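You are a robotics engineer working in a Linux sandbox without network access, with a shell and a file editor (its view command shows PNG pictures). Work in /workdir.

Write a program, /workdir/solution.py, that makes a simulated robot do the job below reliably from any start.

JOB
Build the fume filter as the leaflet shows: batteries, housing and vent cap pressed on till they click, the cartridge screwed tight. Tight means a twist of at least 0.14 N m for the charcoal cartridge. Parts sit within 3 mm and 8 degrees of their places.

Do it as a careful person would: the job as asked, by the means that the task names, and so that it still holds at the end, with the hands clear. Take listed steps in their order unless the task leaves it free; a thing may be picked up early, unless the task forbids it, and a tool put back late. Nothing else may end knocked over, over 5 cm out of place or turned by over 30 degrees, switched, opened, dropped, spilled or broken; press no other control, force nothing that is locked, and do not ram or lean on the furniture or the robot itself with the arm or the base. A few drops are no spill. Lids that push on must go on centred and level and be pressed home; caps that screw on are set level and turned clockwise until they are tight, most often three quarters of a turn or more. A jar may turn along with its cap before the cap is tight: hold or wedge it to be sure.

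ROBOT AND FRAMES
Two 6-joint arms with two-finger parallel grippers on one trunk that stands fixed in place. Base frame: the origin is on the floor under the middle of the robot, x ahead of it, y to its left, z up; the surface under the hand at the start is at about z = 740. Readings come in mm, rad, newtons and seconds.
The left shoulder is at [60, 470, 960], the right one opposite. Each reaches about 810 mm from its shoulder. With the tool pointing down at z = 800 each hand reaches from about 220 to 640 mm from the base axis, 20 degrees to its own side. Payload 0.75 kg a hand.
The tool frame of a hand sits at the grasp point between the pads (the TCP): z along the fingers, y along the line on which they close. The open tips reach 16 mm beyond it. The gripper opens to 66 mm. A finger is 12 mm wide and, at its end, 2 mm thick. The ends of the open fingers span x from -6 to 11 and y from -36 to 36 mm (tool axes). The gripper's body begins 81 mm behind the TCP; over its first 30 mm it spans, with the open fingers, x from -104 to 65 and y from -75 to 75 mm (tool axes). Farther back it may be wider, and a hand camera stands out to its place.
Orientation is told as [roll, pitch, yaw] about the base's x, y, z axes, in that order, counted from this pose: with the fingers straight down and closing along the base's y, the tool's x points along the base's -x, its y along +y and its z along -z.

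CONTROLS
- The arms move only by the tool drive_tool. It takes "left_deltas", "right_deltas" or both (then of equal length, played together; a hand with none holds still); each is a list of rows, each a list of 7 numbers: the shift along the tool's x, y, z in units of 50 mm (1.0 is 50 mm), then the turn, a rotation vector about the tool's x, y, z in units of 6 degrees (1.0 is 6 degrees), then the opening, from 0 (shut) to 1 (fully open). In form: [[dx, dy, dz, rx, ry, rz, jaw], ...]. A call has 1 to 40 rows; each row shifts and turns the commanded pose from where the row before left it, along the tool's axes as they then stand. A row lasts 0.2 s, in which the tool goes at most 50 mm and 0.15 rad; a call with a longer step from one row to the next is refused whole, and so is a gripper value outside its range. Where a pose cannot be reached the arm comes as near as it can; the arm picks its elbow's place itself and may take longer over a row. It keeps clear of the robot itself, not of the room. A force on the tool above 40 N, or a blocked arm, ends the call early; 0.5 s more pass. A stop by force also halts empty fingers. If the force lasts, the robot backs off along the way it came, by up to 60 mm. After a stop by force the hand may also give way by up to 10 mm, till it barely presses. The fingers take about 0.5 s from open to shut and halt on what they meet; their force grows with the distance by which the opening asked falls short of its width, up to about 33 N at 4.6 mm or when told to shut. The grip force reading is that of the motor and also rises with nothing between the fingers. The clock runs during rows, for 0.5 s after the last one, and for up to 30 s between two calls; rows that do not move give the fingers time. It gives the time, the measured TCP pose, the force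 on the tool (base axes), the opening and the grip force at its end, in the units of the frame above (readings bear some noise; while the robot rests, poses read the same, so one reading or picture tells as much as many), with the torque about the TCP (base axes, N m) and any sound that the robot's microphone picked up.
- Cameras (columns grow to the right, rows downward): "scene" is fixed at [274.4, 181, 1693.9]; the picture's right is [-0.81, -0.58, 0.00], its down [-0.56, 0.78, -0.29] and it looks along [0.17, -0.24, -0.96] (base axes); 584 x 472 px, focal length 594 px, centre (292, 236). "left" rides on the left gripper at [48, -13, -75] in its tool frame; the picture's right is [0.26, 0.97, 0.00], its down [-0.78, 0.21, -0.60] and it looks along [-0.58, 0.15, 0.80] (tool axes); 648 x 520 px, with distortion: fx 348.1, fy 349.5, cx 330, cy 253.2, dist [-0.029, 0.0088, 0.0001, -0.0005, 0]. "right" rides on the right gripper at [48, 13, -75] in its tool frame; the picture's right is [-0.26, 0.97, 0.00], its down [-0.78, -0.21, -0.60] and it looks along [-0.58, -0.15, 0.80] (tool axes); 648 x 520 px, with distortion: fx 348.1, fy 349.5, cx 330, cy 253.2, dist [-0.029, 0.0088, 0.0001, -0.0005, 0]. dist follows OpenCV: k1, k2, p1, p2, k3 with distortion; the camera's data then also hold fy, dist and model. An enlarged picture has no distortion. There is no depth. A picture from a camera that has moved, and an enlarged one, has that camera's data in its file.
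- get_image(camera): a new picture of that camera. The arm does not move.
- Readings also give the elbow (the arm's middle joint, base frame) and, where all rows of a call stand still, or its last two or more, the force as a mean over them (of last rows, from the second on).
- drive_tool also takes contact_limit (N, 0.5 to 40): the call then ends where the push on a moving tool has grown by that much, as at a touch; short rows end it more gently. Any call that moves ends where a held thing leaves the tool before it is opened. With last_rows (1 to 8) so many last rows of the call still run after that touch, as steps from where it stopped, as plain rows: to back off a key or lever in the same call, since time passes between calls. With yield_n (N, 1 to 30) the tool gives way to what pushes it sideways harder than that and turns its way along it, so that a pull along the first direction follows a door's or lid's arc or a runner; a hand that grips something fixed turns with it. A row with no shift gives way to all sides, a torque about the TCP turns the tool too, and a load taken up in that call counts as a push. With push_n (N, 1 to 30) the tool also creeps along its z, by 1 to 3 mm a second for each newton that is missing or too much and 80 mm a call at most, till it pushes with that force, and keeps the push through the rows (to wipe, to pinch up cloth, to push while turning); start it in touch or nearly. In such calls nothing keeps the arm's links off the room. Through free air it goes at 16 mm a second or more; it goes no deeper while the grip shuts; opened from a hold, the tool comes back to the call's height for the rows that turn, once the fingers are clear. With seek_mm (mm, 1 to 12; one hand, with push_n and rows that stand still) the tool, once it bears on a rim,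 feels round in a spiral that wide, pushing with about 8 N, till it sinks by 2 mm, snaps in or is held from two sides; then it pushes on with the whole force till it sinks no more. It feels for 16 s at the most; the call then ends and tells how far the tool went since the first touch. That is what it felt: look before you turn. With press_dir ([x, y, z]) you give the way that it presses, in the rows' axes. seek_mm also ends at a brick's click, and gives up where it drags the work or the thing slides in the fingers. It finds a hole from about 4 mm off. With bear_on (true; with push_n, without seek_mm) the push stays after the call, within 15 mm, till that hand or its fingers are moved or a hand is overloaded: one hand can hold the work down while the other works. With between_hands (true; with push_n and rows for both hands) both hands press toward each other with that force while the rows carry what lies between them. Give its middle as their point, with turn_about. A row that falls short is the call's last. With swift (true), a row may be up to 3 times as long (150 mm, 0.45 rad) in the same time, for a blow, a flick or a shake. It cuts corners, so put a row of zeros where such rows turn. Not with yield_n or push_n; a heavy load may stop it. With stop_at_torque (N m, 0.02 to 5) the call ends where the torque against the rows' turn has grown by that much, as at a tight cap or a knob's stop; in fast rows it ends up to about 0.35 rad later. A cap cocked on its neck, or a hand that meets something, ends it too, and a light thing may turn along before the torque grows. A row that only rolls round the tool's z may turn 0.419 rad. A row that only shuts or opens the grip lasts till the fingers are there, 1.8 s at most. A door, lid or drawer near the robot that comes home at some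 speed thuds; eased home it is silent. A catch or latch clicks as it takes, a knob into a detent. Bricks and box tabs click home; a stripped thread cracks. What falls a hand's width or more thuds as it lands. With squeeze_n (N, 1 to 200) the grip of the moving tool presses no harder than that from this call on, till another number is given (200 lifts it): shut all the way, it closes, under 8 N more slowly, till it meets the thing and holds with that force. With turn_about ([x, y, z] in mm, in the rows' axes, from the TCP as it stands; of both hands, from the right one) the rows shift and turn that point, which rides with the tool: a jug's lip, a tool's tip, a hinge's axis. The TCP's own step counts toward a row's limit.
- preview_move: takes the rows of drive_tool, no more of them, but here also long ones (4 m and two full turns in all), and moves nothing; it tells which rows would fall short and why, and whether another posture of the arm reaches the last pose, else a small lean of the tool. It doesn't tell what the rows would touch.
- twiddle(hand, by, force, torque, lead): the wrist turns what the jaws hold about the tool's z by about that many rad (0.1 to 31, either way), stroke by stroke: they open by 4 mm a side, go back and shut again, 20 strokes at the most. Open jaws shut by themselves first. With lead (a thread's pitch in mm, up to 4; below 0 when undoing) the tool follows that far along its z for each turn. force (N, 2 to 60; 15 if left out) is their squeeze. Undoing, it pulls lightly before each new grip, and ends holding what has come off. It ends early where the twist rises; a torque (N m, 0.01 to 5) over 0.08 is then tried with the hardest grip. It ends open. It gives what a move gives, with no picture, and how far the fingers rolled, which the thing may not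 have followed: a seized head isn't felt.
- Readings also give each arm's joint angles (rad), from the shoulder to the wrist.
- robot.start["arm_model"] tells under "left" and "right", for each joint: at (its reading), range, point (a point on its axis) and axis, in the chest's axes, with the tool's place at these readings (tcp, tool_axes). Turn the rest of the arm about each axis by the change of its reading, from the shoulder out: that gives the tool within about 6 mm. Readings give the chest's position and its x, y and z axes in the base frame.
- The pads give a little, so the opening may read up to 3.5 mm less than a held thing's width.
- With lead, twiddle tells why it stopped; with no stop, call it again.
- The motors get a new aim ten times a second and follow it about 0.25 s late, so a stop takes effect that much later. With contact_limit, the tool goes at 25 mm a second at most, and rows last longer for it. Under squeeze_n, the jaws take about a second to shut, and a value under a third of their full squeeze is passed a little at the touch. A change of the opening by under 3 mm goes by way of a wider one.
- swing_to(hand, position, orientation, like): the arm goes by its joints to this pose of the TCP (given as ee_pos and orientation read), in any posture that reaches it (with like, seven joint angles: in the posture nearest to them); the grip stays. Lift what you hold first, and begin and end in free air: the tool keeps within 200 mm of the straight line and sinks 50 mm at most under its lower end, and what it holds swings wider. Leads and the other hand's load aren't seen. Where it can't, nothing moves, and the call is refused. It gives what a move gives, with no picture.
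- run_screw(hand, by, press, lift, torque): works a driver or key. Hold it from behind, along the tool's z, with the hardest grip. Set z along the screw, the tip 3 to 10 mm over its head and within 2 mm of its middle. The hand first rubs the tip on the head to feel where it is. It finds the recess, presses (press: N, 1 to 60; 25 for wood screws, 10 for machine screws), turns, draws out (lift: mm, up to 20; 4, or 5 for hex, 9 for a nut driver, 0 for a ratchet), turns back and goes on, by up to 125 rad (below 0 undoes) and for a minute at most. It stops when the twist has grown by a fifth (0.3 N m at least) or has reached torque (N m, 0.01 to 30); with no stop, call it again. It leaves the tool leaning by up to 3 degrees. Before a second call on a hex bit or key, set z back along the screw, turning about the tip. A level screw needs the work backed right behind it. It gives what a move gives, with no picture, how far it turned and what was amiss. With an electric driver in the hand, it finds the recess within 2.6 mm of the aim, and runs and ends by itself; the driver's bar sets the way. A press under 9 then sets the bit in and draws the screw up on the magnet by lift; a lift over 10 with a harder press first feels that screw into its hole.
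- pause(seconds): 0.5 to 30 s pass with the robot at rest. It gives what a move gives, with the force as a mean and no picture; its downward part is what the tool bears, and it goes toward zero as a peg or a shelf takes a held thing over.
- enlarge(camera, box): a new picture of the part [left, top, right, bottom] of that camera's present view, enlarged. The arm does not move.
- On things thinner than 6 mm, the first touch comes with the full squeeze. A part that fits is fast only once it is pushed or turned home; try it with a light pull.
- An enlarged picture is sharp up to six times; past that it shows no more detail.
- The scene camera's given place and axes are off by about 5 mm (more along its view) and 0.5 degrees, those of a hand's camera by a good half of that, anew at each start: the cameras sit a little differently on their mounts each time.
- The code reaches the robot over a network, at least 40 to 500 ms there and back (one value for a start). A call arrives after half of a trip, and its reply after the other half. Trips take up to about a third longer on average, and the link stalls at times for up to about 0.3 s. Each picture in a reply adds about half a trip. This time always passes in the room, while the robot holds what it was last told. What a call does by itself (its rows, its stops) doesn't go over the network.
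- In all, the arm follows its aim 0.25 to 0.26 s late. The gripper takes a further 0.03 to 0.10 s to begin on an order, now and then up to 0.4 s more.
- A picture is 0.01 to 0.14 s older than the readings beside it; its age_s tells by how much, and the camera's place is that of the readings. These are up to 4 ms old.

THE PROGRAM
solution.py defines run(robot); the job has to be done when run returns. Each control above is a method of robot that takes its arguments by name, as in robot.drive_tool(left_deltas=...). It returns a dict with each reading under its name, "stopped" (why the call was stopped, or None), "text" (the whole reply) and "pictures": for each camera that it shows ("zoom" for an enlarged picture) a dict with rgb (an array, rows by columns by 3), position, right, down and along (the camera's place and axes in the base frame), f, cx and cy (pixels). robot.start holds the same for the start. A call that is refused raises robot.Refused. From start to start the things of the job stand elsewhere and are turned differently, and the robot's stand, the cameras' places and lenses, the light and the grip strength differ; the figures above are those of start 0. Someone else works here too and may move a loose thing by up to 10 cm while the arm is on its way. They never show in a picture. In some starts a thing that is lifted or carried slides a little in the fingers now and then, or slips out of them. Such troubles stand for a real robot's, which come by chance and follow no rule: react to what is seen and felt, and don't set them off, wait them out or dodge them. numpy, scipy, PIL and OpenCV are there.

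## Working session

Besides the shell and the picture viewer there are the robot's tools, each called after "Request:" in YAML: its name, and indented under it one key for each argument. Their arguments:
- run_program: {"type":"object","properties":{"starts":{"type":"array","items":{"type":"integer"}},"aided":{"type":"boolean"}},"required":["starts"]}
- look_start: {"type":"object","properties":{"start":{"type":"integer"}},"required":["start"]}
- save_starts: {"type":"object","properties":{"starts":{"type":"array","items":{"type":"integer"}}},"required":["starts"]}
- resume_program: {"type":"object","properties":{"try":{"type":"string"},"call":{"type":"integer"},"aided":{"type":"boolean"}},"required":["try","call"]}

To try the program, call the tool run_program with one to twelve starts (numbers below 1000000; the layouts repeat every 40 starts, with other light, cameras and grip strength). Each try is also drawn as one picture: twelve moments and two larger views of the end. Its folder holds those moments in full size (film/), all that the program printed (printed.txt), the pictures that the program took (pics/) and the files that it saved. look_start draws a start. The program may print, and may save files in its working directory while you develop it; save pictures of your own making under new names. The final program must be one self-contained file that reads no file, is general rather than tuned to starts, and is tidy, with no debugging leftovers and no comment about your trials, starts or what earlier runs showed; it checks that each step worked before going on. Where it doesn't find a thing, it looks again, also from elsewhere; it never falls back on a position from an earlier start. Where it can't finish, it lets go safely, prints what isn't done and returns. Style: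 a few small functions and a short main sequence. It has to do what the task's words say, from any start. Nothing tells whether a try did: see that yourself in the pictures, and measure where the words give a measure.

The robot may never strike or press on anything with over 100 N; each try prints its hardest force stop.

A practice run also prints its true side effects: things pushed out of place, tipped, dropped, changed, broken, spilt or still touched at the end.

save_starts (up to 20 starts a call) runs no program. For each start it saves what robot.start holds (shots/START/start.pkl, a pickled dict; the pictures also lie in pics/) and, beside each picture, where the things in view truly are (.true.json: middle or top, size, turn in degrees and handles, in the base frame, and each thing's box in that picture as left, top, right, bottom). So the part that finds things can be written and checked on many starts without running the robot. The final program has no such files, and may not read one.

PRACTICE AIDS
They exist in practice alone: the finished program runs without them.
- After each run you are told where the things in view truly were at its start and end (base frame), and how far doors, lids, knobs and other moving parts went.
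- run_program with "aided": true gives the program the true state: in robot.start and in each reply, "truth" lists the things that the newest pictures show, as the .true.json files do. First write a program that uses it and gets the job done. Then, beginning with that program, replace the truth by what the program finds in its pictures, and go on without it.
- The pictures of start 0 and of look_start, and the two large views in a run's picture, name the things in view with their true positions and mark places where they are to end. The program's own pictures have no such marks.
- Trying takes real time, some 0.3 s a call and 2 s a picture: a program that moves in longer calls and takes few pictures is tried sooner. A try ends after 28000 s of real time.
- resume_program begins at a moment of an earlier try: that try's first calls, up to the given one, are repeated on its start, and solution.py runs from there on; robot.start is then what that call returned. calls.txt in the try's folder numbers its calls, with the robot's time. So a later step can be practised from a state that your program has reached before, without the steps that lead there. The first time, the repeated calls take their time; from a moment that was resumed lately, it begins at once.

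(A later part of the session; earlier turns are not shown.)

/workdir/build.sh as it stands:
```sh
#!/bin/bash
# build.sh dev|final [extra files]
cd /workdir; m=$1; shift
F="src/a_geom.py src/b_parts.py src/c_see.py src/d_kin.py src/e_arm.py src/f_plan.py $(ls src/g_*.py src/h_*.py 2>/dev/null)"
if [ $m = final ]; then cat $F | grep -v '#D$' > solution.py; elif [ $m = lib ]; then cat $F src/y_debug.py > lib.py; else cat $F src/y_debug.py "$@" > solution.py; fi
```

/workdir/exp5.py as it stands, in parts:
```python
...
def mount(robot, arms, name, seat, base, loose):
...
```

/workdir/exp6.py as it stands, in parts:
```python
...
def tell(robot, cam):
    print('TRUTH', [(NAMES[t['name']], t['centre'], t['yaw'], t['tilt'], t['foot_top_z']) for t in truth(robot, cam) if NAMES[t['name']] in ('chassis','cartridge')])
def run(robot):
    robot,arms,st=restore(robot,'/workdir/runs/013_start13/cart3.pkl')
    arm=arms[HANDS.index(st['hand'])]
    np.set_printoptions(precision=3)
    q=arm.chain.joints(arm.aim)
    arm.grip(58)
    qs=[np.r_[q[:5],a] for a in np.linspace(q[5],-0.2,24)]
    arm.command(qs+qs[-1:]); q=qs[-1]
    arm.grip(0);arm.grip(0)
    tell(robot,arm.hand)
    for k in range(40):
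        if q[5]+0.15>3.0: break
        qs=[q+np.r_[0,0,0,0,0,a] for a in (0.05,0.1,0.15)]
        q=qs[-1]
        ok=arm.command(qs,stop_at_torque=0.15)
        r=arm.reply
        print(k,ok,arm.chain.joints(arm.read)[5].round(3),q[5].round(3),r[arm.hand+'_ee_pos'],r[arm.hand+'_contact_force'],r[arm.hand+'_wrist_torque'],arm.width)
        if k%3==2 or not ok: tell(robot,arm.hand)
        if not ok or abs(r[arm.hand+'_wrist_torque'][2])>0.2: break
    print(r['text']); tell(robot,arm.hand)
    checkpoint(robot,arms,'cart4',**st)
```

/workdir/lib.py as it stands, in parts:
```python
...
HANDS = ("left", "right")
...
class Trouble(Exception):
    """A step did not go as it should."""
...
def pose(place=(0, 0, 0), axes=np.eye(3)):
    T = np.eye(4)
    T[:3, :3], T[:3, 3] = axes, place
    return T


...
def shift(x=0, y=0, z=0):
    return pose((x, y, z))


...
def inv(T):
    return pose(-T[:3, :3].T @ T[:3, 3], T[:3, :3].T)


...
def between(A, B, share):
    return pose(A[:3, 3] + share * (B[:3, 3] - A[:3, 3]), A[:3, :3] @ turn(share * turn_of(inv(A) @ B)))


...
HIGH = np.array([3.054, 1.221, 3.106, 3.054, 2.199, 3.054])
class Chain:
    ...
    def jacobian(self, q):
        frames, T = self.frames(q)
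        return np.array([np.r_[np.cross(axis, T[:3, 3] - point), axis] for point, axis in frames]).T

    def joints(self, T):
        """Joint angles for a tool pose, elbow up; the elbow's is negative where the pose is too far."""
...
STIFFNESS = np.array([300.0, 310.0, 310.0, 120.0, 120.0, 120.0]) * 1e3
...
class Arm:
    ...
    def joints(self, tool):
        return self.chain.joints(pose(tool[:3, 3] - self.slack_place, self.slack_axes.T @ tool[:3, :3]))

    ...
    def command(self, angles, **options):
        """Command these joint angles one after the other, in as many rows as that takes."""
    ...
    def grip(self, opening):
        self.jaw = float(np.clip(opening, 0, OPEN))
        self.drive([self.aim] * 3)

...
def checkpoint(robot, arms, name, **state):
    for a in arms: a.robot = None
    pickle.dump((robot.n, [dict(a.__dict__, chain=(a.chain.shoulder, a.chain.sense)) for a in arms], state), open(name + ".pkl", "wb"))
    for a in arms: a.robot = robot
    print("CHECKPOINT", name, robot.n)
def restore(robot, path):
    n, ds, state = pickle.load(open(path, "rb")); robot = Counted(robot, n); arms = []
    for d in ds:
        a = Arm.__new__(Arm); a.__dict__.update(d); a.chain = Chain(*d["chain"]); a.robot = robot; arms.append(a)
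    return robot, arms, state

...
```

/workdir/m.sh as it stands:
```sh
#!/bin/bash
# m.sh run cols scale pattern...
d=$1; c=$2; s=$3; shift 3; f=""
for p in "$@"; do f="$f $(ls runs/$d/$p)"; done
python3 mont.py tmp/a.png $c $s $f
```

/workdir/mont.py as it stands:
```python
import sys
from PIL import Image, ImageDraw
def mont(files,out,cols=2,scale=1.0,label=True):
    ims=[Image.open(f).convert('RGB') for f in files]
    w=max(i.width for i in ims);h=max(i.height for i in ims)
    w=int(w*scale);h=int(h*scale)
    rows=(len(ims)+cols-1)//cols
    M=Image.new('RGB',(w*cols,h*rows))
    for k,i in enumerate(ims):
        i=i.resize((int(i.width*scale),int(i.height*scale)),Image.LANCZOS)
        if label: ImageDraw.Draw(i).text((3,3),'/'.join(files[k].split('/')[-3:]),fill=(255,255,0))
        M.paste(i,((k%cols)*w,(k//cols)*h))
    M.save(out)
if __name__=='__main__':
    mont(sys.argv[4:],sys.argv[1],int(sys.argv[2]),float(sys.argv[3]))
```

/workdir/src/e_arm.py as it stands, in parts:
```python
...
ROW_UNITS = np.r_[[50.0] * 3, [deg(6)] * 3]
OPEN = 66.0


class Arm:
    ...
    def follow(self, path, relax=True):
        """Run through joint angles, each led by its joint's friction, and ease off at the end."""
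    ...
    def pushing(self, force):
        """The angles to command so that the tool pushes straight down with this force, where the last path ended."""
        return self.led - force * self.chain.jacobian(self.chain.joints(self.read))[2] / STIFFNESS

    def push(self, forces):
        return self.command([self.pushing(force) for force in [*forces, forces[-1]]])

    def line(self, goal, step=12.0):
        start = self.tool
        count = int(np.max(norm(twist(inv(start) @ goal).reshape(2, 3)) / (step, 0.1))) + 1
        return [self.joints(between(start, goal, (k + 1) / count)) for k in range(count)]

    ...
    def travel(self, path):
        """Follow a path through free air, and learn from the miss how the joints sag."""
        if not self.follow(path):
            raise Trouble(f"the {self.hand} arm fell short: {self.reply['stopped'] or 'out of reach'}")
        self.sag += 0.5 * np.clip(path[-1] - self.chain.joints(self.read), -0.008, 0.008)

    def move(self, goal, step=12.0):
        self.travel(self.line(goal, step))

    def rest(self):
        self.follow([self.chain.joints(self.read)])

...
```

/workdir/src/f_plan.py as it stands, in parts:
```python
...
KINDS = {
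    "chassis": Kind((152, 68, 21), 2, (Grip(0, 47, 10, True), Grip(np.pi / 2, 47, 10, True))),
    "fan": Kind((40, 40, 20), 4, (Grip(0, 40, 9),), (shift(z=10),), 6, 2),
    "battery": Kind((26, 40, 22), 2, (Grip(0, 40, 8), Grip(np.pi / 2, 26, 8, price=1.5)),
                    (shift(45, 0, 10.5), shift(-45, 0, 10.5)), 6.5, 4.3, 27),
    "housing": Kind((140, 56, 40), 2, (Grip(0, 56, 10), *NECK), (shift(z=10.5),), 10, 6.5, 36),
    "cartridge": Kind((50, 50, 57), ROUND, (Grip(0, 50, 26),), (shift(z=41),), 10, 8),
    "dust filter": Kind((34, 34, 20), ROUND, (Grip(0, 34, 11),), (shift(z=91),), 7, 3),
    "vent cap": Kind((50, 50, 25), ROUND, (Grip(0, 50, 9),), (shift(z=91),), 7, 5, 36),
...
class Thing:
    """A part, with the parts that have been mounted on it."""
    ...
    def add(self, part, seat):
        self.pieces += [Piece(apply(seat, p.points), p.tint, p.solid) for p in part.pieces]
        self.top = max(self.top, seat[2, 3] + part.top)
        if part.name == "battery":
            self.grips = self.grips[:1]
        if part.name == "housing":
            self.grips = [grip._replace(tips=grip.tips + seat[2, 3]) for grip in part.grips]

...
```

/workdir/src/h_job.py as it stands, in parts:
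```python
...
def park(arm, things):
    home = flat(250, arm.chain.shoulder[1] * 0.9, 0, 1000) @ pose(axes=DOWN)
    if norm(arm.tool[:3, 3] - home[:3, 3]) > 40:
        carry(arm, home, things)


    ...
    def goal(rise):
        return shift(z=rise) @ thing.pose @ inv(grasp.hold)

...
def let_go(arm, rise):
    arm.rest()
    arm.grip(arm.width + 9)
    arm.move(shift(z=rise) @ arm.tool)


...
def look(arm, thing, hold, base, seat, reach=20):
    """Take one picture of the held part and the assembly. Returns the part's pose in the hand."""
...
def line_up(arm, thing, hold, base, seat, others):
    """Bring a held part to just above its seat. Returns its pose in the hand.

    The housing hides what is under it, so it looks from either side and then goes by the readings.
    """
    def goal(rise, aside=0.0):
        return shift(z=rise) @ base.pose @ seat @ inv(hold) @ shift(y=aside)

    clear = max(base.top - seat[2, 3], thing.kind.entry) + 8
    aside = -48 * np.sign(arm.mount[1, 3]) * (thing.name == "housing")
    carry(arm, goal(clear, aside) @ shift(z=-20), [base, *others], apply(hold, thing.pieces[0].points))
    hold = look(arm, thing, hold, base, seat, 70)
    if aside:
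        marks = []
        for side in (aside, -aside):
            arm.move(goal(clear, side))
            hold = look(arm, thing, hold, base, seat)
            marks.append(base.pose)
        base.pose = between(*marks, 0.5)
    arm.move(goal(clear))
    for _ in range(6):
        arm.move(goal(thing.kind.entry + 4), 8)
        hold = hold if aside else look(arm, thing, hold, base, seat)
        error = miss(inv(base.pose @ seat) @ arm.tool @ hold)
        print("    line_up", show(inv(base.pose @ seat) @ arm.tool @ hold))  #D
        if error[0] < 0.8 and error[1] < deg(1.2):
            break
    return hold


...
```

Request:
resume_program:
  try: "013_start13"
  call: 251
  aided: true

```text
start 13: the program ran to its end; ended at 380 s after 34 calls; force stops 0; side effects: fume can is still touched; picture: runs/014_start13/film.png
truly, at the start (base frame, mm): filter chassis middle [330.0, -1.0, 750.0], turned 129.0 degrees; filter fan middle [458.0, 105.0, 750.0], turned 88.0 degrees; dust filter middle [297.0, 144.0, 750.0], turned -94.0 degrees; battery pack middle [453.0, -65.0, 751.0], turned -62.0 degrees; battery pack middle [556.0, -146.0, 751.0], turned -134.0 degrees; filter housing middle [565.0, -17.0, 760.0], turned 97.0 degrees; charcoal cartridge middle [443.0, -139.0, 768.0], turned 168.0 degrees; vent cap middle [299.0, -158.0, 752.0], turned 63.0 degrees; locating cone middle [338.0, 287.0, 748.0], turned 90.0 degrees; pouring gate middle [430.0, 303.0, 749.0], turned -70.0 degrees; locating cone middle [350.0, 341.0, 748.0], turned 90.0 degrees; locating cone middle [338.0, 395.0, 748.0], turned 90.0 degrees; printed tram middle [438.0, 375.0, 751.0], turned -98.0 degrees; parting bed middle [533.0, 355.0, 751.0], turned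 -87.0 degrees
truly, at the end (base frame, mm): filter chassis middle [329.0, -5.0, 750.0], turned 130.0 degrees; dust filter middle [297.0, 144.0, 750.0], turned -94.0 degrees; filter housing middle [329.0, -4.0, 772.0], turned 130.0 degrees; charcoal cartridge middle [329.0, -4.0, 814.0], turned 24.0 degrees; vent cap middle [299.0, -158.0, 752.0], turned 63.0 degrees; locating cone middle [338.0, 395.0, 748.0], turned 90.0 degrees; locating cone middle [350.0, 341.0, 748.0], turned 90.0 degrees; locating cone middle [338.0, 287.0, 748.0], turned 90.0 degrees; printed tram middle [438.0, 375.0, 751.0], turned -98.0 degrees; pouring gate middle [430.0, 303.0, 749.0], turned -70.0 degrees; parting bed middle [533.0, 355.0, 751.0], turned -87.0 degrees; short mould wall middle [319.0, 755.0, 773.0], turned -90.0 degrees; filter leaflet middle [752.0, -44.0, 873.0], turned -92.0 degrees; short mould wall middle [365.0, 755.0, 773.0], turned -90.0 degrees; long mould wall middle [411.0, 755.0, 773.0], turned -90.0 degrees; slotted block middle [388.0, 755.0, 749.0], turned -90.0 degrees
 761.0]), ('cartridge', [329.0, -4.0, 815.0], 127.0, 1, [786.0, 844.0])]
9 True 1.287 1.3 [326.5, 0.4, 819.4] [-1.3, -2.5, 1.0] [0.19, -0.18, 0.06] 48.4
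10 True 1.433 1.45 [326.6, 0.3, 819.3] [-0.6, -1.6, 1.4] [0.17, -0.2, 0.1] 48.4
11 True 1.584 1.6 [326.6, 0.3, 819.3] [-1.0, -1.8, 1.0] [0.06, -0.11, 0.1] 48.4
TRUTH [('chassis', [329.0, -5.0, 750.0], 130.0, 0, [740.0, 761.0]), ('cartridge', [329.0, -4.0, 815.0], 101.0, 1, [786.0, 844.0])]
12 True 1.734 1.75 [326.6, 0.3, 819.2] [-0.6, -1.2, 0.9] [0.1, -0.14, 0.04] 48.4
13 True 1.883 1.9 [326.7, 0.2, 819.2] [0.7, 0.1, 1.4] [0.09, -0.02, 0.01] 48.4
14 True 2.035 2.05 [326.8, 0.2, 819.2] [0.9, 1.8, 1.2] [0.08, 0.04, 0.02] 48.4
TRUTH [('chassis', [329.0, -5.0, 750.0], 130.0, 0, [740.0, 761.0]), ('cartridge', [329.0, -4.0, 815.0], 75.0, 1, [786.0, 843.0])]
15 True 2.183 2.2 [326.8, 0.3, 819.7] [-4.3, -8.5, -0.2] [0.31, -0.25, 0.08] 48.4
16 True 2.332 2.35 [327.0, 0.6, 818.7] [-1.5, -3.5, 0.8] [0.24, -0.24, 0.09] 48.4
17 True 2.479 2.5 [326.9, 0.6, 818.8] [-0.5, -3.0, 0.7] [0.19, -0.21, 0.08] 48.4
TRUTH [('chassis', [329.0, -5.0, 750.0], 130.0, 0, [740.0, 761.0]), ('cartridge', [329.0, -4.0, 814.0], 50.0, 1, [785.0, 843.0])]
18 True 2.632 2.65 [326.9, 0.6, 818.8] [-1.5, -2.8, 1.2] [0.19, -0.2, 0.07] 48.4
19 True 2.779 2.8 [327.0, 0.5, 818.8] [-2.2, -1.6, 1.2] [0.17, -0.24, 0.1] 48.4
20 True 2.933 2.95 [326.9, 0.5, 818.8] [-1.9, -1.9, 0.6] [0.15, -0.22, 0.09] 48.4
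TRUTH [('chassis', [329.0, -5.0, 750.0], 130.0, 0, [740.0, 761.0]), ('cartridge', [329.0, -4.0, 814.0], 24.0, 1, [785.0, 843.0])]
clock: 379.9
left_ee_pos: [249.0, 422.1, 999.4]
left_orientation: [-0.004, -0.005, 0.011]
left_contact_force: [-0.5, 0.2, -0.2]
left_wrist_torque: [0.0, 0.0, -0.01]
left_gripper_width: 64.2
left_grasp_force: 0.0
left_joint angles: [0.244, -0.538, 0.0, 2.271, 0.003, 1.401, 0.253]
left_elbow: [-38.4, 493.0, 1250.2]
right_ee_pos: [326.9, 0.5, 818.8]
right_orientation: [0.006, 0.017, -1.876]
right_contact_force: [-1.9, -1.9, 0.6]
right_wrist_torque: [0.15, -0.22, 0.09]
right_gripper_width: 48.4
right_grasp_force: 32.5
right_joint angles: [1.056, 0.803, 0.0, 1.134, -0.002, 1.185, 2.932]
right_elbow: [187.6, -244.4, 1124.1]
right joints allow a turn about the tool's z of: [0.0, -5.934]
chest position: [0.2, -0.0, 960.0]
chest axes: [[1.0, 0.0, 0.0], [0.0, 1.0, 0.0], [0.0, 0.0, 1.0]]
TRUTH [('chassis', [329.0, -5.0, 750.0], 130.0, 0, [740.0, 761.0]), ('cartridge', [329.0, -4.0, 814.0], 24.0, 1, [785.0, 843.0])]
CHECKPOINT cart4 285
```

```bash
cd /workdir && python3 - <<'EOF'
s=open('exp6.py').read()
i=s.index('def run')
s=s[:i]+'''def run(robot):
    robot,arms,st=restore(robot,'/workdir/runs/014_start13/cart4.pkl')
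    arm=arms[HANDS.index(st['hand'])]
    np.set_printoptions(precision=3)
    q=arm.chain.joints(arm.aim)
    arm.grip(58)
    qs=[np.r_[q[:5],a] for a in np.linspace(q[5],-2.9,44)]
    arm.command(qs+qs[-1:]); q=qs[-1]
    arm.grip(0);arm.grip(0)
    tell(robot,arm.hand)
    q=q-8*arm.chain.jacobian(q)[2]/STIFFNESS
    for k in range(50):
        if q[5]+0.15>3.0: break
        qs=[q+np.r_[0,0,0,0,0,a] for a in (0.05,0.1,0.15)]
        q=qs[-1]
        ok=arm.command(qs,stop_at_torque=0.15)
        r=arm.reply
        print(k,ok,arm.chain.joints(arm.read)[5].round(3),q[5].round(3),r[arm.hand+'_ee_pos'],r[arm.hand+'_contact_force'],r[arm.hand+'_wrist_torque'],arm.width,robot.n)
        if k%3==2 or not ok: tell(robot,arm.hand)
        if not ok or abs(r[arm.hand+'_wrist_torque'][2])>0.2: break
    tell(robot,arm.hand)
    checkpoint(robot,arms,'cart5',**st)
'''
open('exp6.py','w').write(s)
EOF
./build.sh dev exp6.py
```

```text
(no output)
```

Request:
resume_program:
  try: "014_start13"
  call: 285
  aided: true

```text
start 13: the program ran to its end; ended at 420 s after 33 calls; force stops 0; side effects: fume can is still touched; picture: runs/015_start13/film.png
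truly, at the start (base frame, mm): filter chassis middle [330.0, -1.0, 750.0], turned 129.0 degrees; filter fan middle [458.0, 105.0, 750.0], turned 88.0 degrees; dust filter middle [297.0, 144.0, 750.0], turned -94.0 degrees; battery pack middle [453.0, -65.0, 751.0], turned -62.0 degrees; battery pack middle [556.0, -146.0, 751.0], turned -134.0 degrees; filter housing middle [565.0, -17.0, 760.0], turned 97.0 degrees; charcoal cartridge middle [443.0, -139.0, 768.0], turned 168.0 degrees; vent cap middle [299.0, -158.0, 752.0], turned 63.0 degrees; locating cone middle [338.0, 287.0, 748.0], turned 90.0 degrees; pouring gate middle [430.0, 303.0, 749.0], turned -70.0 degrees; locating cone middle [350.0, 341.0, 748.0], turned 90.0 degrees; locating cone middle [338.0, 395.0, 748.0], turned 90.0 degrees; printed tram middle [438.0, 375.0, 751.0], turned -98.0 degrees; parting bed middle [533.0, 355.0, 751.0], turned -87.0 degrees
truly, at the end (base frame, mm): filter chassis middle [328.0, -5.0, 750.0], turned 130.0 degrees; dust filter middle [297.0, 144.0, 750.0], turned -94.0 degrees; filter housing middle [328.0, -5.0, 771.0], turned 130.0 degrees; charcoal cartridge middle [328.0, -5.0, 812.0], turned -147.0 degrees; locating cone middle [338.0, 395.0, 748.0], turned 90.0 degrees; locating cone middle [350.0, 341.0, 748.0], turned 90.0 degrees; locating cone middle [338.0, 287.0, 748.0], turned 90.0 degrees; printed tram middle [438.0, 375.0, 751.0], turned -98.0 degrees; pouring gate middle [430.0, 303.0, 749.0], turned -70.0 degrees; parting bed middle [533.0, 355.0, 751.0], turned -87.0 degrees; short mould wall middle [319.0, 755.0, 773.0], turned -90.0 degrees; filter leaflet middle [752.0, -44.0, 873.0], turned -92.0 degrees; short mould wall middle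 [365.0, 755.0, 773.0], turned -90.0 degrees; long mould wall middle [411.0, 755.0, 773.0], turned -90.0 degrees; slotted block middle [388.0, 755.0, 749.0], turned -90.0 degrees
.4 293
2 True -2.463 -2.45 [326.3, -0.4, 816.8] [-0.9, -1.0, 3.9] [0.16, 0.06, 0.03] 48.4 294
TRUTH [('chassis', [329.0, -5.0, 750.0], 130.0, 0, [740.0, 761.0]), ('cartridge', [328.0, -5.0, 814.0], -1.0, 0, [785.0, 843.0])]
3 True -2.315 -2.3 [326.2, -0.4, 816.6] [-1.0, -1.1, 4.4] [0.21, 0.03, 0.05] 48.4 296
4 True -2.165 -2.15 [326.2, -0.3, 816.5] [0.1, -1.7, 3.4] [0.31, 0.0, 0.02] 48.4 297
5 True -2.016 -2.0 [326.2, -0.2, 816.4] [-1.3, -1.6, 3.7] [0.31, -0.02, 0.05] 48.4 298
TRUTH [('chassis', [329.0, -5.0, 750.0], 130.0, 0, [740.0, 761.0]), ('cartridge', [328.0, -5.0, 814.0], -27.0, 1, [785.0, 842.0])]
6 True -1.86 -1.85 [326.2, -0.2, 816.3] [3.0, 5.4, 4.8] [0.13, 0.06, 0.0] 48.4 300
7 True -1.713 -1.7 [326.2, -0.2, 816.2] [4.4, 6.4, 5.1] [0.16, 0.04, 0.06] 48.4 301
8 True -1.562 -1.55 [326.2, -0.2, 816.1] [2.8, 6.6, 5.3] [0.2, 0.04, 0.04] 48.4 302
TRUTH [('chassis', [329.0, -5.0, 750.0], 130.0, 0, [740.0, 761.0]), ('cartridge', [328.0, -4.0, 813.0], -53.0, 1, [784.0, 842.0])]
9 True -1.413 -1.4 [326.4, -0.1, 816.2] [3.8, 6.3, 5.5] [0.16, 0.05, 0.03] 48.4 304
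10 True -1.265 -1.25 [326.4, -0.1, 816.1] [-0.8, -1.6, 4.4] [0.28, -0.1, 0.05] 48.4 305
11 True -1.111 -1.1 [326.5, -0.2, 816.0] [-0.7, -2.4, 3.4] [0.27, -0.09, 0.03] 48.4 306
TRUTH [('chassis', [329.0, -5.0, 750.0], 130.0, 0, [740.0, 761.0]), ('cartridge', [329.0, -4.0, 813.0], -79.0, 1, [784.0, 842.0])]
12 True -0.967 -0.95 [326.5, -0.2, 815.9] [-0.7, -2.4, 3.2] [0.29, -0.14, -0.01] 48.4 308
13 True -0.815 -0.8 [326.5, -0.2, 815.9] [-1.7, -2.0, 3.8] [0.35, -0.13, 0.0] 48.4 309
14 True -0.668 -0.65 [326.5, -0.2, 815.8] [-1.4, -2.5, 3.3] [0.32, -0.11, 0.02] 48.4 310
TRUTH [('chassis', [329.0, -5.0, 750.0], 130.0, 0, [740.0, 761.0]), ('cartridge', [329.0, -4.0, 813.0], -104.0, 1, [784.0, 842.0])]
15 True -0.518 -0.5 [326.4, -0.2, 815.7] [-0.7, -1.5, 3.3] [0.31, -0.1, 0.04] 48.4 312
16 True -0.369 -0.35 [326.5, -0.3, 815.4] [-0.5, -2.0, 3.9] [0.3, -0.08, 0.0] 48.4 313
17 True -0.216 -0.2 [326.5, -0.3, 815.3] [-0.7, -1.6, 2.8] [0.4, -0.15, 0.05] 48.4 314
TRUTH [('chassis', [329.0, -5.0, 750.0], 130.0, 0, [740.0, 761.0]), ('cartridge', [329.0, -5.0, 813.0], -130.0, 1, [784.0, 841.0])]
18 True -0.069 -0.05 [326.3, -0.9, 814.5] [1.8, 2.2, 5.8] [0.4, 0.18, 0.09] 48.4 316
19 True 0.073 0.1 [326.2, -0.9, 814.6] [-0.3, -2.8, 1.3] [0.56, 0.01, 0.21] 48.4 317
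TRUTH [('chassis', [328.0, -5.0, 750.0], 130.0, 0, [740.0, 761.0]), ('cartridge', [328.0, -5.0, 812.0], -147.0, 0, [783.0, 840.0])]
CHECKPOINT cart5 318
```

```bash
cd /workdir && python3 - <<'EOF'
s=open('exp6.py').read()
i=s.index('def run')
s=s[:i]+'''def run(robot):
    robot,arms,st=restore(robot,'/workdir/runs/015_start13/cart5.pkl')
    arm=arms[HANDS.index(st['hand'])]
    np.set_printoptions(precision=3)
    q=arm.chain.joints(arm.aim)
    for k in range(36):
        q=q+np.r_[0,0,0,0,0,0.02 if k<12 else 0.03]
        if k==18: q=q-15*arm.chain.jacobian(q)[2]/STIFFNESS
        ok=arm.command([q]*3)
        r=arm.reply
        print(k,ok,arm.chain.joints(arm.read)[5].round(3),q[5].round(3),r[arm.hand+'_ee_pos'],r[arm.hand+'_contact_force'],r[arm.hand+'_wrist_torque'],arm.width,robot.n)
        if k%3==2 or not ok: tell(robot,arm.hand)
'''
open('exp6.py','w').write(s)
EOF
./build.sh dev exp6.py
```

```text
(no output)
```

Request:
resume_program:
  try: "015_start13"
  call: 318
  aided: true

```text
start 13: the program ran to its end; ended at 466 s after 48 calls; force stops 0; side effects: fume can is still touched; picture: runs/016_start13/film.png
truly, at the start (base frame, mm): filter chassis middle [330.0, -1.0, 750.0], turned 129.0 degrees; filter fan middle [458.0, 105.0, 750.0], turned 88.0 degrees; dust filter middle [297.0, 144.0, 750.0], turned -94.0 degrees; battery pack middle [453.0, -65.0, 751.0], turned -62.0 degrees; battery pack middle [556.0, -146.0, 751.0], turned -134.0 degrees; filter housing middle [565.0, -17.0, 760.0], turned 97.0 degrees; charcoal cartridge middle [443.0, -139.0, 768.0], turned 168.0 degrees; vent cap middle [299.0, -158.0, 752.0], turned 63.0 degrees; locating cone middle [338.0, 287.0, 748.0], turned 90.0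 degrees; pouring gate middle [430.0, 303.0, 749.0], turned -70.0 degrees; locating cone middle [350.0, 341.0, 748.0], turned 90.0 degrees; locating cone middle [338.0, 395.0, 748.0], turned 90.0 degrees; printed tram middle [438.0, 375.0, 751.0], turned -98.0 degrees; parting bed middle [533.0, 355.0, 751.0], turned -87.0 degrees
truly, at the end (base frame, mm): filter chassis middle [324.0, -6.0, 750.0], turned 123.0 degrees; dust filter middle [297.0, 144.0, 750.0], turned -94.0 degrees; filter housing middle [324.0, -7.0, 771.0], turned 123.0 degrees; charcoal cartridge middle [324.0, -7.0, 812.0], turned -171.0 degrees; vent cap middle [299.0, -158.0, 752.0], turned 63.0 degrees; locating cone middle [338.0, 395.0, 748.0], turned 90.0 degrees; locating cone middle [350.0, 341.0, 748.0], turned 90.0 degrees; locating cone middle [338.0, 287.0, 748.0], turned 90.0 degrees; printed tram middle [438.0, 375.0, 751.0], turned -98.0 degrees; pouring gate middle [430.0, 303.0, 749.0], turned -70.0 degrees; parting bed middle [533.0, 355.0, 751.0], turned -87.0 degrees; short mould wall middle [319.0, 755.0, 773.0], turned -90.0 degrees; short mould wall middle [365.0, 755.0, 773.0], turned -90.0 degrees; filter leaflet middle [752.0, -44.0, 873.0], turned -92.0 degrees; long mould wall middle [411.0, 755.0, 773.0], turned -90.0 degrees; slotted block middle [388.0, 755.0, 749.0], turned -90.0 degrees
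.57, 0.19, 0.69] 48.5 341
TRUTH [('chassis', [325.0, -6.0, 751.0], 125.0, 0, [740.0, 761.0]), ('cartridge', [325.0, -6.0, 812.0], -169.0, 0, [783.0, 841.0])]
18 True 0.475 0.55 [322.6, -1.6, 813.9] [-3.2, -6.0, 14.2] [0.45, -0.04, 0.95] 48.5 343
19 True 0.498 0.58 [322.3, -1.6, 813.7] [-0.1, -2.2, 16.7] [0.42, 0.18, 1.07] 48.6 344
20 True 0.532 0.61 [322.3, -1.6, 813.6] [-2.9, -3.3, 14.4] [0.23, 0.06, 0.96] 48.7 345
TRUTH [('chassis', [325.0, -6.0, 750.0], 125.0, 0, [740.0, 761.0]), ('cartridge', [325.0, -6.0, 812.0], -169.0, 0, [783.0, 840.0])]
21 True 0.568 0.64 [322.2, -1.7, 813.2] [-3.0, -2.5, 14.3] [0.25, 0.03, 0.84] 48.8 347
22 True 0.607 0.67 [322.2, -1.8, 812.3] [2.8, 5.9, 18.1] [-0.18, 0.17, 0.77] 48.8 348
23 True 0.636 0.7 [322.1, -1.9, 812.0] [-2.7, -3.7, 13.0] [0.34, 0.03, 0.77] 48.8 349
TRUTH [('chassis', [325.0, -6.0, 750.0], 125.0, 0, [740.0, 761.0]), ('cartridge', [325.0, -6.0, 812.0], -169.0, 0, [783.0, 840.0])]
24 True 0.67 0.73 [321.9, -2.0, 811.8] [-2.1, -3.0, 13.0] [0.34, 0.02, 0.71] 48.7 351
25 True 0.716 0.76 [321.3, -2.0, 811.5] [-2.9, -2.5, 13.3] [0.42, 0.02, 0.52] 48.2 352
26 True 0.742 0.79 [321.2, -2.0, 811.2] [2.0, 6.8, 16.7] [-0.2, 0.14, 0.51] 48.1 353
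TRUTH [('chassis', [325.0, -6.0, 750.0], 125.0, 0, [740.0, 761.0]), ('cartridge', [325.0, -6.0, 812.0], -169.0, 0, [783.0, 840.0])]
27 True 0.768 0.82 [321.1, -2.0, 811.0] [-2.0, -1.5, 13.5] [0.3, 0.18, 0.58] 48.1 355
28 True 0.787 0.85 [321.1, -2.2, 810.7] [3.4, 5.3, 17.2] [-0.14, 0.2, 0.67] 48.1 356
29 True 0.817 0.88 [320.9, -2.3, 810.5] [-3.4, -4.9, 11.3] [0.48, 0.0, 0.79] 48.0 357
TRUTH [('chassis', [325.0, -6.0, 750.0], 125.0, 0, [740.0, 761.0]), ('cartridge', [325.0, -6.0, 812.0], -169.0, 0, [783.0, 840.0])]
30 True 0.835 0.91 [320.9, -2.3, 810.3] [0.4, 0.4, 13.2] [0.0, 0.11, 0.88] 48.0 359
31 True 0.865 0.94 [321.1, -2.0, 810.0] [3.8, 7.2, 16.8] [-0.06, 0.33, 0.92] 48.4 360
32 True 0.886 0.97 [321.0, -2.0, 809.9] [-0.4, -0.7, 13.0] [0.18, 0.06, 1.08] 48.0 361
TRUTH [('chassis', [325.0, -6.0, 750.0], 124.0, 0, [740.0, 761.0]), ('cartridge', [325.0, -6.0, 812.0], -169.0, 0, [783.0, 840.0])]
33 True 0.91 1.0 [320.9, -2.0, 809.7] [-0.7, -0.8, 13.7] [0.17, 0.03, 1.11] 48.0 363
34 True 0.945 1.03 [320.5, -2.2, 809.5] [-2.2, -2.6, 13.4] [0.33, 0.03, 1.11] 47.9 364
35 True 0.978 1.06 [320.2, -2.2, 809.3] [0.5, 1.3, 14.3] [0.29, 0.22, 1.03] 48.3 365
TRUTH [('chassis', [324.0, -6.0, 750.0], 123.0, 0, [740.0, 761.0]), ('cartridge', [324.0, -7.0, 812.0], -171.0, 0, [783.0, 840.0])]
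```

```bash
cd /workdir && cat runs/016_start13/printed.txt | cut -c1-200
```

```text
0 True 0.094 0.12 [326.0, -0.7, 814.5] [-1.2, -1.9, 1.4] [0.54, -0.02, 0.18] 48.0 319
1 True 0.116 0.14 [326.2, -0.7, 814.3] [6.5, 8.0, 7.8] [-0.04, 0.35, 0.17] 48.0 320
2 True 0.126 0.16 [326.1, -0.8, 814.3] [-0.4, -2.7, 1.3] [0.51, -0.01, 0.2] 48.0 321
TRUTH [('chassis', [328.0, -5.0, 750.0], 130.0, 0, [740.0, 761.0]), ('cartridge', [328.0, -5.0, 812.0], -150.0, 0, [783.0, 840.0])]
3 True 0.148 0.18 [326.0, -0.9, 814.4] [-3.7, -7.1, 1.1] [0.53, -0.09, 0.19] 48.0 323
4 True 0.165 0.2 [326.0, -0.9, 814.3] [3.6, 4.4, 6.3] [0.03, 0.29, 0.26] 48.0 324
5 True 0.189 0.22 [326.0, -0.9, 814.3] [3.3, 3.6, 5.8] [0.08, 0.23, 0.29] 48.0 325
TRUTH [('chassis', [328.0, -5.0, 750.0], 130.0, 0, [740.0, 761.0]), ('cartridge', [328.0, -5.0, 812.0], -154.0, 0, [783.0, 840.0])]
6 True 0.205 0.24 [326.1, -0.9, 814.3] [2.7, 3.9, 5.3] [0.01, 0.22, 0.27] 48.0 327
7 True 0.226 0.26 [326.1, -0.9, 814.3] [3.8, 4.6, 5.8] [-0.04, 0.2, 0.28] 48.0 328
8 True 0.254 0.28 [325.9, -1.0, 814.2] [6.3, 6.9, 9.2] [0.18, 0.56, 0.27] 48.0 329
TRUTH [('chassis', [328.0, -5.0, 750.0], 130.0, 0, [740.0, 761.0]), ('cartridge', [328.0, -5.0, 812.0], -157.0, 0, [783.0, 840.0])]
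9 True 0.266 0.3 [325.9, -1.0, 814.2] [0.6, 0.6, 5.8] [0.14, 0.11, 0.3] 48.0 331
10 True 0.278 0.32 [326.0, -1.0, 814.2] [0.5, 2.7, 5.4] [0.11, 0.1, 0.3] 48.0 332
11 True 0.3 0.34 [325.9, -1.0, 814.2] [3.8, 4.5, 5.6] [0.01, 0.18, 0.3] 48.0 333
TRUTH [('chassis', [328.0, -5.0, 750.0], 130.0, 0, [740.0, 761.0]), ('cartridge', [328.0, -5.0, 812.0], -160.0, 0, [783.0, 840.0])]
12 True 0.333 0.37 [325.9, -1.0, 814.2] [3.2, 4.5, 5.6] [0.01, 0.24, 0.32] 48.0 335
13 True 0.365 0.4 [325.9, -1.0, 814.1] [3.2, 4.6, 5.5] [0.08, 0.22, 0.28] 48.0 336
14 True 0.375 0.43 [325.9, -0.9, 814.1] [3.4, 2.7, 6.8] [0.14, 0.14, 0.63] 48.2 337
TRUTH [('chassis', [328.0, -5.0, 750.0], 129.0, 0, [740.0, 761.0]), ('cartridge', [328.0, -5.0, 812.0], -164.0, 0, [783.0, 840.0])]
15 True 0.411 0.46 [324.8, -1.4, 814.5] [3.2, 6.0, 10.2] [0.24, 0.52, 0.54] 48.5 339
16 True 0.428 0.49 [324.3, -1.5, 814.4] [-1.2, -2.1, 5.2] [0.48, 0.08, 0.74] 48.5 340
17 True 0.462 0.52 [323.1, -1.5, 814.6] [-3.3, -5.1, 7.0] [0.57, 0.19, 0.69] 48.5 341
TRUTH [('chassis', [325.0, -6.0, 751.0], 125.0, 0, [740.0, 761.0]), ('cartridge', [325.0, -6.0, 812.0], -169.0, 0, [783.0, 841.0])]
18 True 0.475 0.55 [322.6, -1.6, 813.9] [-3.2, -6.0, 14.2] [0.45, -0.04, 0.95] 48.5 343
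19 True 0.498 0.58 [322.3, -1.6, 813.7] [-0.1, -2.2, 16.7] [0.42, 0.18, 1.07] 48.6 344
20 True 0.532 0.61 [322.3, -1.6, 813.6] [-2.9, -3.3, 14.4] [0.23, 0.06, 0.96] 48.7 345
TRUTH [('chassis', [325.0, -6.0, 750.0], 125.0, 0, [740.0, 761.0]), ('cartridge', [325.0, -6.0, 812.0], -169.0, 0, [783.0, 840.0])]
21 True 0.568 0.64 [322.2, -1.7, 813.2] [-3.0, -2.5, 14.3] [0.25, 0.03, 0.84] 48.8 347
22 True 0.607 0.67 [322.2, -1.8, 812.3] [2.8, 5.9, 18.1] [-0.18, 0.17, 0.77] 48.8 348
23 True 0.636 0.7 [322.1, -1.9, 812.0] [-2.7, -3.7, 13.0] [0.34, 0.03, 0.77] 48.8 349
TRUTH [('chassis', [325.0, -6.0, 750.0], 125.0, 0, [740.0, 761.0]), ('cartridge', [325.0, -6.0, 812.0], -169.0, 0, [783.0, 840.0])]
24 True 0.67 0.73 [321.9, -2.0, 811.8] [-2.1, -3.0, 13.0] [0.34, 0.02, 0.71] 48.7 351
25 True 0.716 0.76 [321.3, -2.0, 811.5] [-2.9, -2.5, 13.3] [0.42, 0.02, 0.52] 48.2 352
26 True 0.742 0.79 [321.2, -2.0, 811.2] [2.0, 6.8, 16.7] [-0.2, 0.14, 0.51] 48.1 353
TRUTH [('chassis', [325.0, -6.0, 750.0], 125.0, 0, [740.0, 761.0]), ('cartridge', [325.0, -6.0, 812.0], -169.0, 0, [783.0, 840.0])]
27 True 0.768 0.82 [321.1, -2.0, 811.0] [-2.0, -1.5, 13.5] [0.3, 0.18, 0.58] 48.1 355
28 True 0.787 0.85 [321.1, -2.2, 810.7] [3.4, 5.3, 17.2] [-0.14, 0.2, 0.67] 48.1 356
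29 True 0.817 0.88 [320.9, -2.3, 810.5] [-3.4, -4.9, 11.3] [0.48, 0.0, 0.79] 48.0 357
TRUTH [('chassis', [325.0, -6.0, 750.0], 125.0, 0, [740.0, 761.0]), ('cartridge', [325.0, -6.0, 812.0], -169.0, 0, [783.0, 840.0])]
30 True 0.835 0.91 [320.9, -2.3, 810.3] [0.4, 0.4, 13.2] [0.0, 0.11, 0.88] 48.0 359
31 True 0.865 0.94 [321.1, -2.0, 810.0] [3.8, 7.2, 16.8] [-0.06, 0.33, 0.92] 48.4 360
32 True 0.886 0.97 [321.0, -2.0, 809.9] [-0.4, -0.7, 13.0] [0.18, 0.06, 1.08] 48.0 361
TRUTH [('chassis', [325.0, -6.0, 750.0], 124.0, 0, [740.0, 761.0]), ('cartridge', [325.0, -6.0, 812.0], -169.0, 0, [783.0, 840.0])]
33 True 0.91 1.0 [320.9, -2.0, 809.7] [-0.7, -0.8, 13.7] [0.17, 0.03, 1.11] 48.0 363
34 True 0.945 1.03 [320.5, -2.2, 809.5] [-2.2, -2.6, 13.4] [0.33, 0.03, 1.11] 47.9 364
35 True 0.978 1.06 [320.2, -2.2, 809.3] [0.5, 1.3, 14.3] [0.29, 0.22, 1.03] 48.3 365
TRUTH [('chassis', [324.0, -6.0, 750.0], 123.0, 0, [740.0, 761.0]), ('cartridge', [324.0, -7.0, 812.0], -171.0, 0, [783.0, 840.0])]
```

```bash
cd /workdir
python3 - <<'EOF'
import re
p='src/h_job.py'; s=open(p).read()
s=s.replace('''    The housing hides what is under it, so it looks from either side and then goes by the readings.
''','''    The housing hides what is under it, so it looks from the side and then goes by the readings.
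''')
s=s.replace('''        marks = []
        for side in (aside, -aside):
            arm.move(goal(clear, side))
            hold = look(arm, thing, hold, base, seat)
            marks.append(base.pose)
        base.pose = between(*marks, 0.5)
''','''        arm.move(goal(clear, aside))
        hold = look(arm, thing, hold, base, seat)
''')
s+='''

def stroke(arm):
    """Push down on the gripped cartridge and turn it clockwise. Returns the twist at which it stopped, or else zero."""
    arm.follow(arm.line(shift(z=-3) @ arm.tool, 3), relax=False)
    q, step, most = arm.pushing(8), np.r_[np.zeros(5), arm.chain.sense], 0.0
    if arm.command([q + a * step for a in np.arange(0, WRIST - q @ step, 0.12)], stop_at_torque=0.15):
        return most
    q[5] = arm.chain.joints(arm.read)[5]
    print("    stopped at", q[5])  #D
    for a in np.arange(0.04, min(0.8, HIGH[5] - q @ step), 0.04):
        arm.command([q + a * step] * 2)
        most = max(most, -np.dot(arm.reply[arm.hand + "_wrist_torque"], arm.read[:3, 2]))
        print("    twist %.2f %.2f" % (a, most), arm.reply[arm.hand + "_contact_force"])  #D
        if most > 0.42:
            break
    return most


def screw(arm, thing, hold, base, seat):
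    """Screw the cartridge, which the hand holds on the neck, down till it is tight."""
    middle = shift(*-hold[:2, 3]) @ hold
    for _ in range(6):
        tight = stroke(arm) > 0.28
        arm.rest()
        hold = look(arm, thing, hold, base, seat)
        if tight:
            return hold
        stands = base.pose @ seat @ shift(z=(inv(base.pose @ seat) @ arm.tool @ hold)[2, 3])
        arm.grip(OPEN)
        q = arm.joints(stands @ inv(middle))
        arm.travel([np.r_[q[:5], a] for a in np.linspace(arm.chain.joints(arm.read)[5], -WRIST * arm.chain.sense, 40)])
        hold = pose((inv(arm.tool) @ stands)[:3, 3] * (1, 0, 1), middle[:3, :3])
        arm.grip(0)
        arm.grip(0)
    raise Trouble("the cartridge does not tighten")
'''
open(p,'w').write(s)
p='src/e_arm.py'; s=open(p).read()
s=s.replace("OPEN = 66.0\n","OPEN, WRIST = 66.0, 2.8\n")
open(p,'w').write(s)
p='src/f_plan.py'; s=open(p).read()
s=s.replace("6.5, 4.3, 27)","6.5, 5.2, 27)").replace("(shift(z=41),), 10, 8)","(shift(z=42),), 9, 7)").replace("shift(z=91)","shift(z=92)")
open(p,'w').write(s)
s=open('exp5.py').read()
i=s.index('def run')
open('exp7.py','w').write(s[:i]+'''def run(robot):
    robot,arms,st=restore(robot,'/workdir/runs/011_start13/cart.pkl')
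    arm=arms[HANDS.index(st['hand'])]
    base=Thing('chassis',st['base']);loose=[Thing(*u) for u in st['loose']]
    for n in ('fan','battery','housing'):
        for s in KINDS[n].seats: base.add(Thing(n,None),s)
    t=Thing('cartridge',None);s=st['s']@shift(z=1)
    screw(arm,t,st['hold'],base,s);let_go(arm,45);base.add(t,s);tell(robot,arm.hand)
    for name in list(KINDS)[5:]:
        checkpoint(robot,arms,name.replace(' ','_'),base=base.pose,loose=[(u.name,u.pose) for u in loose])
        arm,t,hold,s=mount(robot,arms,name,KINDS[name].seats[0],base,loose)
        loose.remove(t);let_go(arm,40);base.add(t,s);tell(robot,arm.hand)
    for a in arms: park(a,[base])
    tell(robot,'scene')
''')
EOF
./build.sh dev exp7.py
```

```text
(no output)
```

Request:
resume_program:
  try: "011_start13"
  call: 198
  aided: true

```text
start 13: the program crashed; ended at 354 s after 24 calls; force stops 0; side effects: fume can is still touched; picture: runs/017_start13/film.png
truly, at the start (base frame, mm): filter chassis middle [330.0, -1.0, 750.0], turned 129.0 degrees; filter fan middle [458.0, 105.0, 750.0], turned 88.0 degrees; dust filter middle [297.0, 144.0, 750.0], turned -94.0 degrees; battery pack middle [453.0, -65.0, 751.0], turned -62.0 degrees; battery pack middle [556.0, -146.0, 751.0], turned -134.0 degrees; filter housing middle [565.0, -17.0, 760.0], turned 97.0 degrees; charcoal cartridge middle [443.0, -139.0, 768.0], turned 168.0 degrees; vent cap middle [299.0, -158.0, 752.0], turned 63.0 degrees; locating cone middle [338.0, 287.0, 748.0], turned 90.0 degrees; pouring gate middle [430.0, 303.0, 749.0], turned -70.0 degrees; locating cone middle [350.0, 341.0, 748.0], turned 90.0 degrees; locating cone middle [338.0, 395.0, 748.0], turned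 90.0 degrees; printed tram middle [438.0, 375.0, 751.0], turned -98.0 degrees; parting bed middle [533.0, 355.0, 751.0], turned -87.0 degrees
truly, at the end (base frame, mm): filter chassis middle [328.0, -13.0, 750.0], turned 106.0 degrees; dust filter middle [297.0, 144.0, 750.0], turned -94.0 degrees; filter housing middle [328.0, -13.0, 772.0], turned 106.0 degrees; charcoal cartridge middle [328.0, -13.0, 813.0], turned 173.0 degrees; vent cap middle [299.0, -158.0, 752.0], turned 63.0 degrees; locating cone middle [338.0, 395.0, 748.0], turned 90.0 degrees; locating cone middle [350.0, 341.0, 748.0], turned 90.0 degrees; locating cone middle [338.0, 287.0, 748.0], turned 90.0 degrees; printed tram middle [438.0, 375.0, 751.0], turned -98.0 degrees; pouring gate middle [430.0, 303.0, 749.0], turned -70.0 degrees; parting bed middle [533.0, 355.0, 751.0], turned -87.0 degrees; short mould wall middle [319.0, 755.0, 773.0], turned -90.0 degrees; filter leaflet middle [752.0, -44.0, 873.0], turned -92.0 degrees; short mould wall middle [365.0, 755.0, 773.0], turned -90.0 degrees; long mould wall middle [411.0, 755.0, 773.0], turned -90.0 degrees; slotted block middle [388.0, 755.0, 749.0], turned -90.0 degrees
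      >> 293.3 right ['heard: pop']
  #1      held cartridge 0.75 change [0.5 -0.1 0.1 | -0.2 -0.9 -0.1] width 48.4
  #2      sight chassis 0.79 moved [0.3 -1.2 0.0 | 0.0 0.0 0.0] slack [-0.0 -0.0 -2.4 | -1.4 1.0 -2.6]
    look cartridge [0.0 0.1 4.5 | -0.0 -0.3 -157.3] [0.3, 0.7, -0.6]
  #3      held cartridge 0.75 change [-0.2 0.0 0.5 | -0.1 -0.6 -0.9] width 48.0
  #4      sight chassis 0.79 moved [0.0 0.3 0.0 | 0.0 0.0 0.0] slack [0.0 -0.0 -3.6 | -1.3 1.1 -2.3]
    look cartridge [-0.0 0.1 1.8 | -0.1 -0.2 -158.0] [-3.5, -4.2, 0.4]
  #5      held cartridge 0.11 change [0.2 0.0 0.1 | -0.0 0.2 -0.4] width 43.0
Traceback (most recent call last):
  File "solution.py", line 1008, in run
    screw(arm,t,st['hold'],base,s);let_go(arm,45);base.add(t,s);tell(robot,arm.hand)
    ~~~~~^^^^^^^^^^^^^^^^^^^^^^^^^
  File "solution.py", line 901, in screw
    hold = look(arm, thing, hold, base, seat)
  File "solution.py", line 825, in look
    hold = in_hand(arm, view, thing, hold)
  File "solution.py", line 739, in in_hand
    raise Trouble(f"the {thing.name} is not in the hand")
<run_path>.Trouble: the cartridge is not in the hand
```

```bash
cd /workdir && cat runs/017_start13/printed.txt | cut -c1-420
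```

```text
      >> 293.3 right ['heard: pop']
  #1      held cartridge 0.75 change [0.5 -0.1 0.1 | -0.2 -0.9 -0.1] width 48.4
  #2      sight chassis 0.79 moved [0.3 -1.2 0.0 | 0.0 0.0 0.0] slack [-0.0 -0.0 -2.4 | -1.4 1.0 -2.6]
    look cartridge [0.0 0.1 4.5 | -0.0 -0.3 -157.3] [0.3, 0.7, -0.6]
  #3      held cartridge 0.75 change [-0.2 0.0 0.5 | -0.1 -0.6 -0.9] width 48.0
  #4      sight chassis 0.79 moved [0.0 0.3 0.0 | 0.0 0.0 0.0] slack [0.0 -0.0 -3.6 | -1.3 1.1 -2.3]
    look cartridge [-0.0 0.1 1.8 | -0.1 -0.2 -158.0] [-3.5, -4.2, 0.4]
  #5      held cartridge 0.11 change [0.2 0.0 0.1 | -0.0 0.2 -0.4] width 43.0
Traceback (most recent call last):
  File "solution.py", line 1008, in run
    screw(arm,t,st['hold'],base,s);let_go(arm,45);base.add(t,s);tell(robot,arm.hand)
    ~~~~~^^^^^^^^^^^^^^^^^^^^^^^^^
  File "solution.py", line 901, in screw
    hold = look(arm, thing, hold, base, seat)
  File "solution.py", line 825, in look
    hold = in_hand(arm, view, thing, hold)
  File "solution.py", line 739, in in_hand
    raise Trouble(f"the {thing.name} is not in the hand")
<run_path>.Trouble: the cartridge is not in the hand
```

```bash
cd /workdir && tail -26 runs/017_start13/calls.txt; grep -l pop runs/*/printed.txt; grep pop runs/012_start13/printed.txt; ./m.sh 017_start13 3 1 'd00[135]*'
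```

```text
197 286.5 s drive_tool
198 286.6 s get_image
199 287.9 s drive_tool
200 293.3 s drive_tool
201 294.7 s drive_tool
202 294.8 s get_image
203 296.7 s drive_tool
204 305.4 s drive_tool
205 306.8 s drive_tool
206 308.2 s drive_tool
207 309.4 s drive_tool
208 310.6 s drive_tool
209 320.1 s drive_tool
210 322.1 s drive_tool
211 323.6 s drive_tool
212 323.7 s get_image
213 325.4 s drive_tool
214 334.1 s drive_tool
215 335.5 s drive_tool
216 336.9 s drive_tool
217 338.1 s drive_tool
218 339.3 s drive_tool
219 349.5 s drive_tool
220 352.1 s drive_tool
221 353.5 s drive_tool
222 353.6 s get_image
runs/014_start13/printed.txt
runs/017_start13/printed.txt
```

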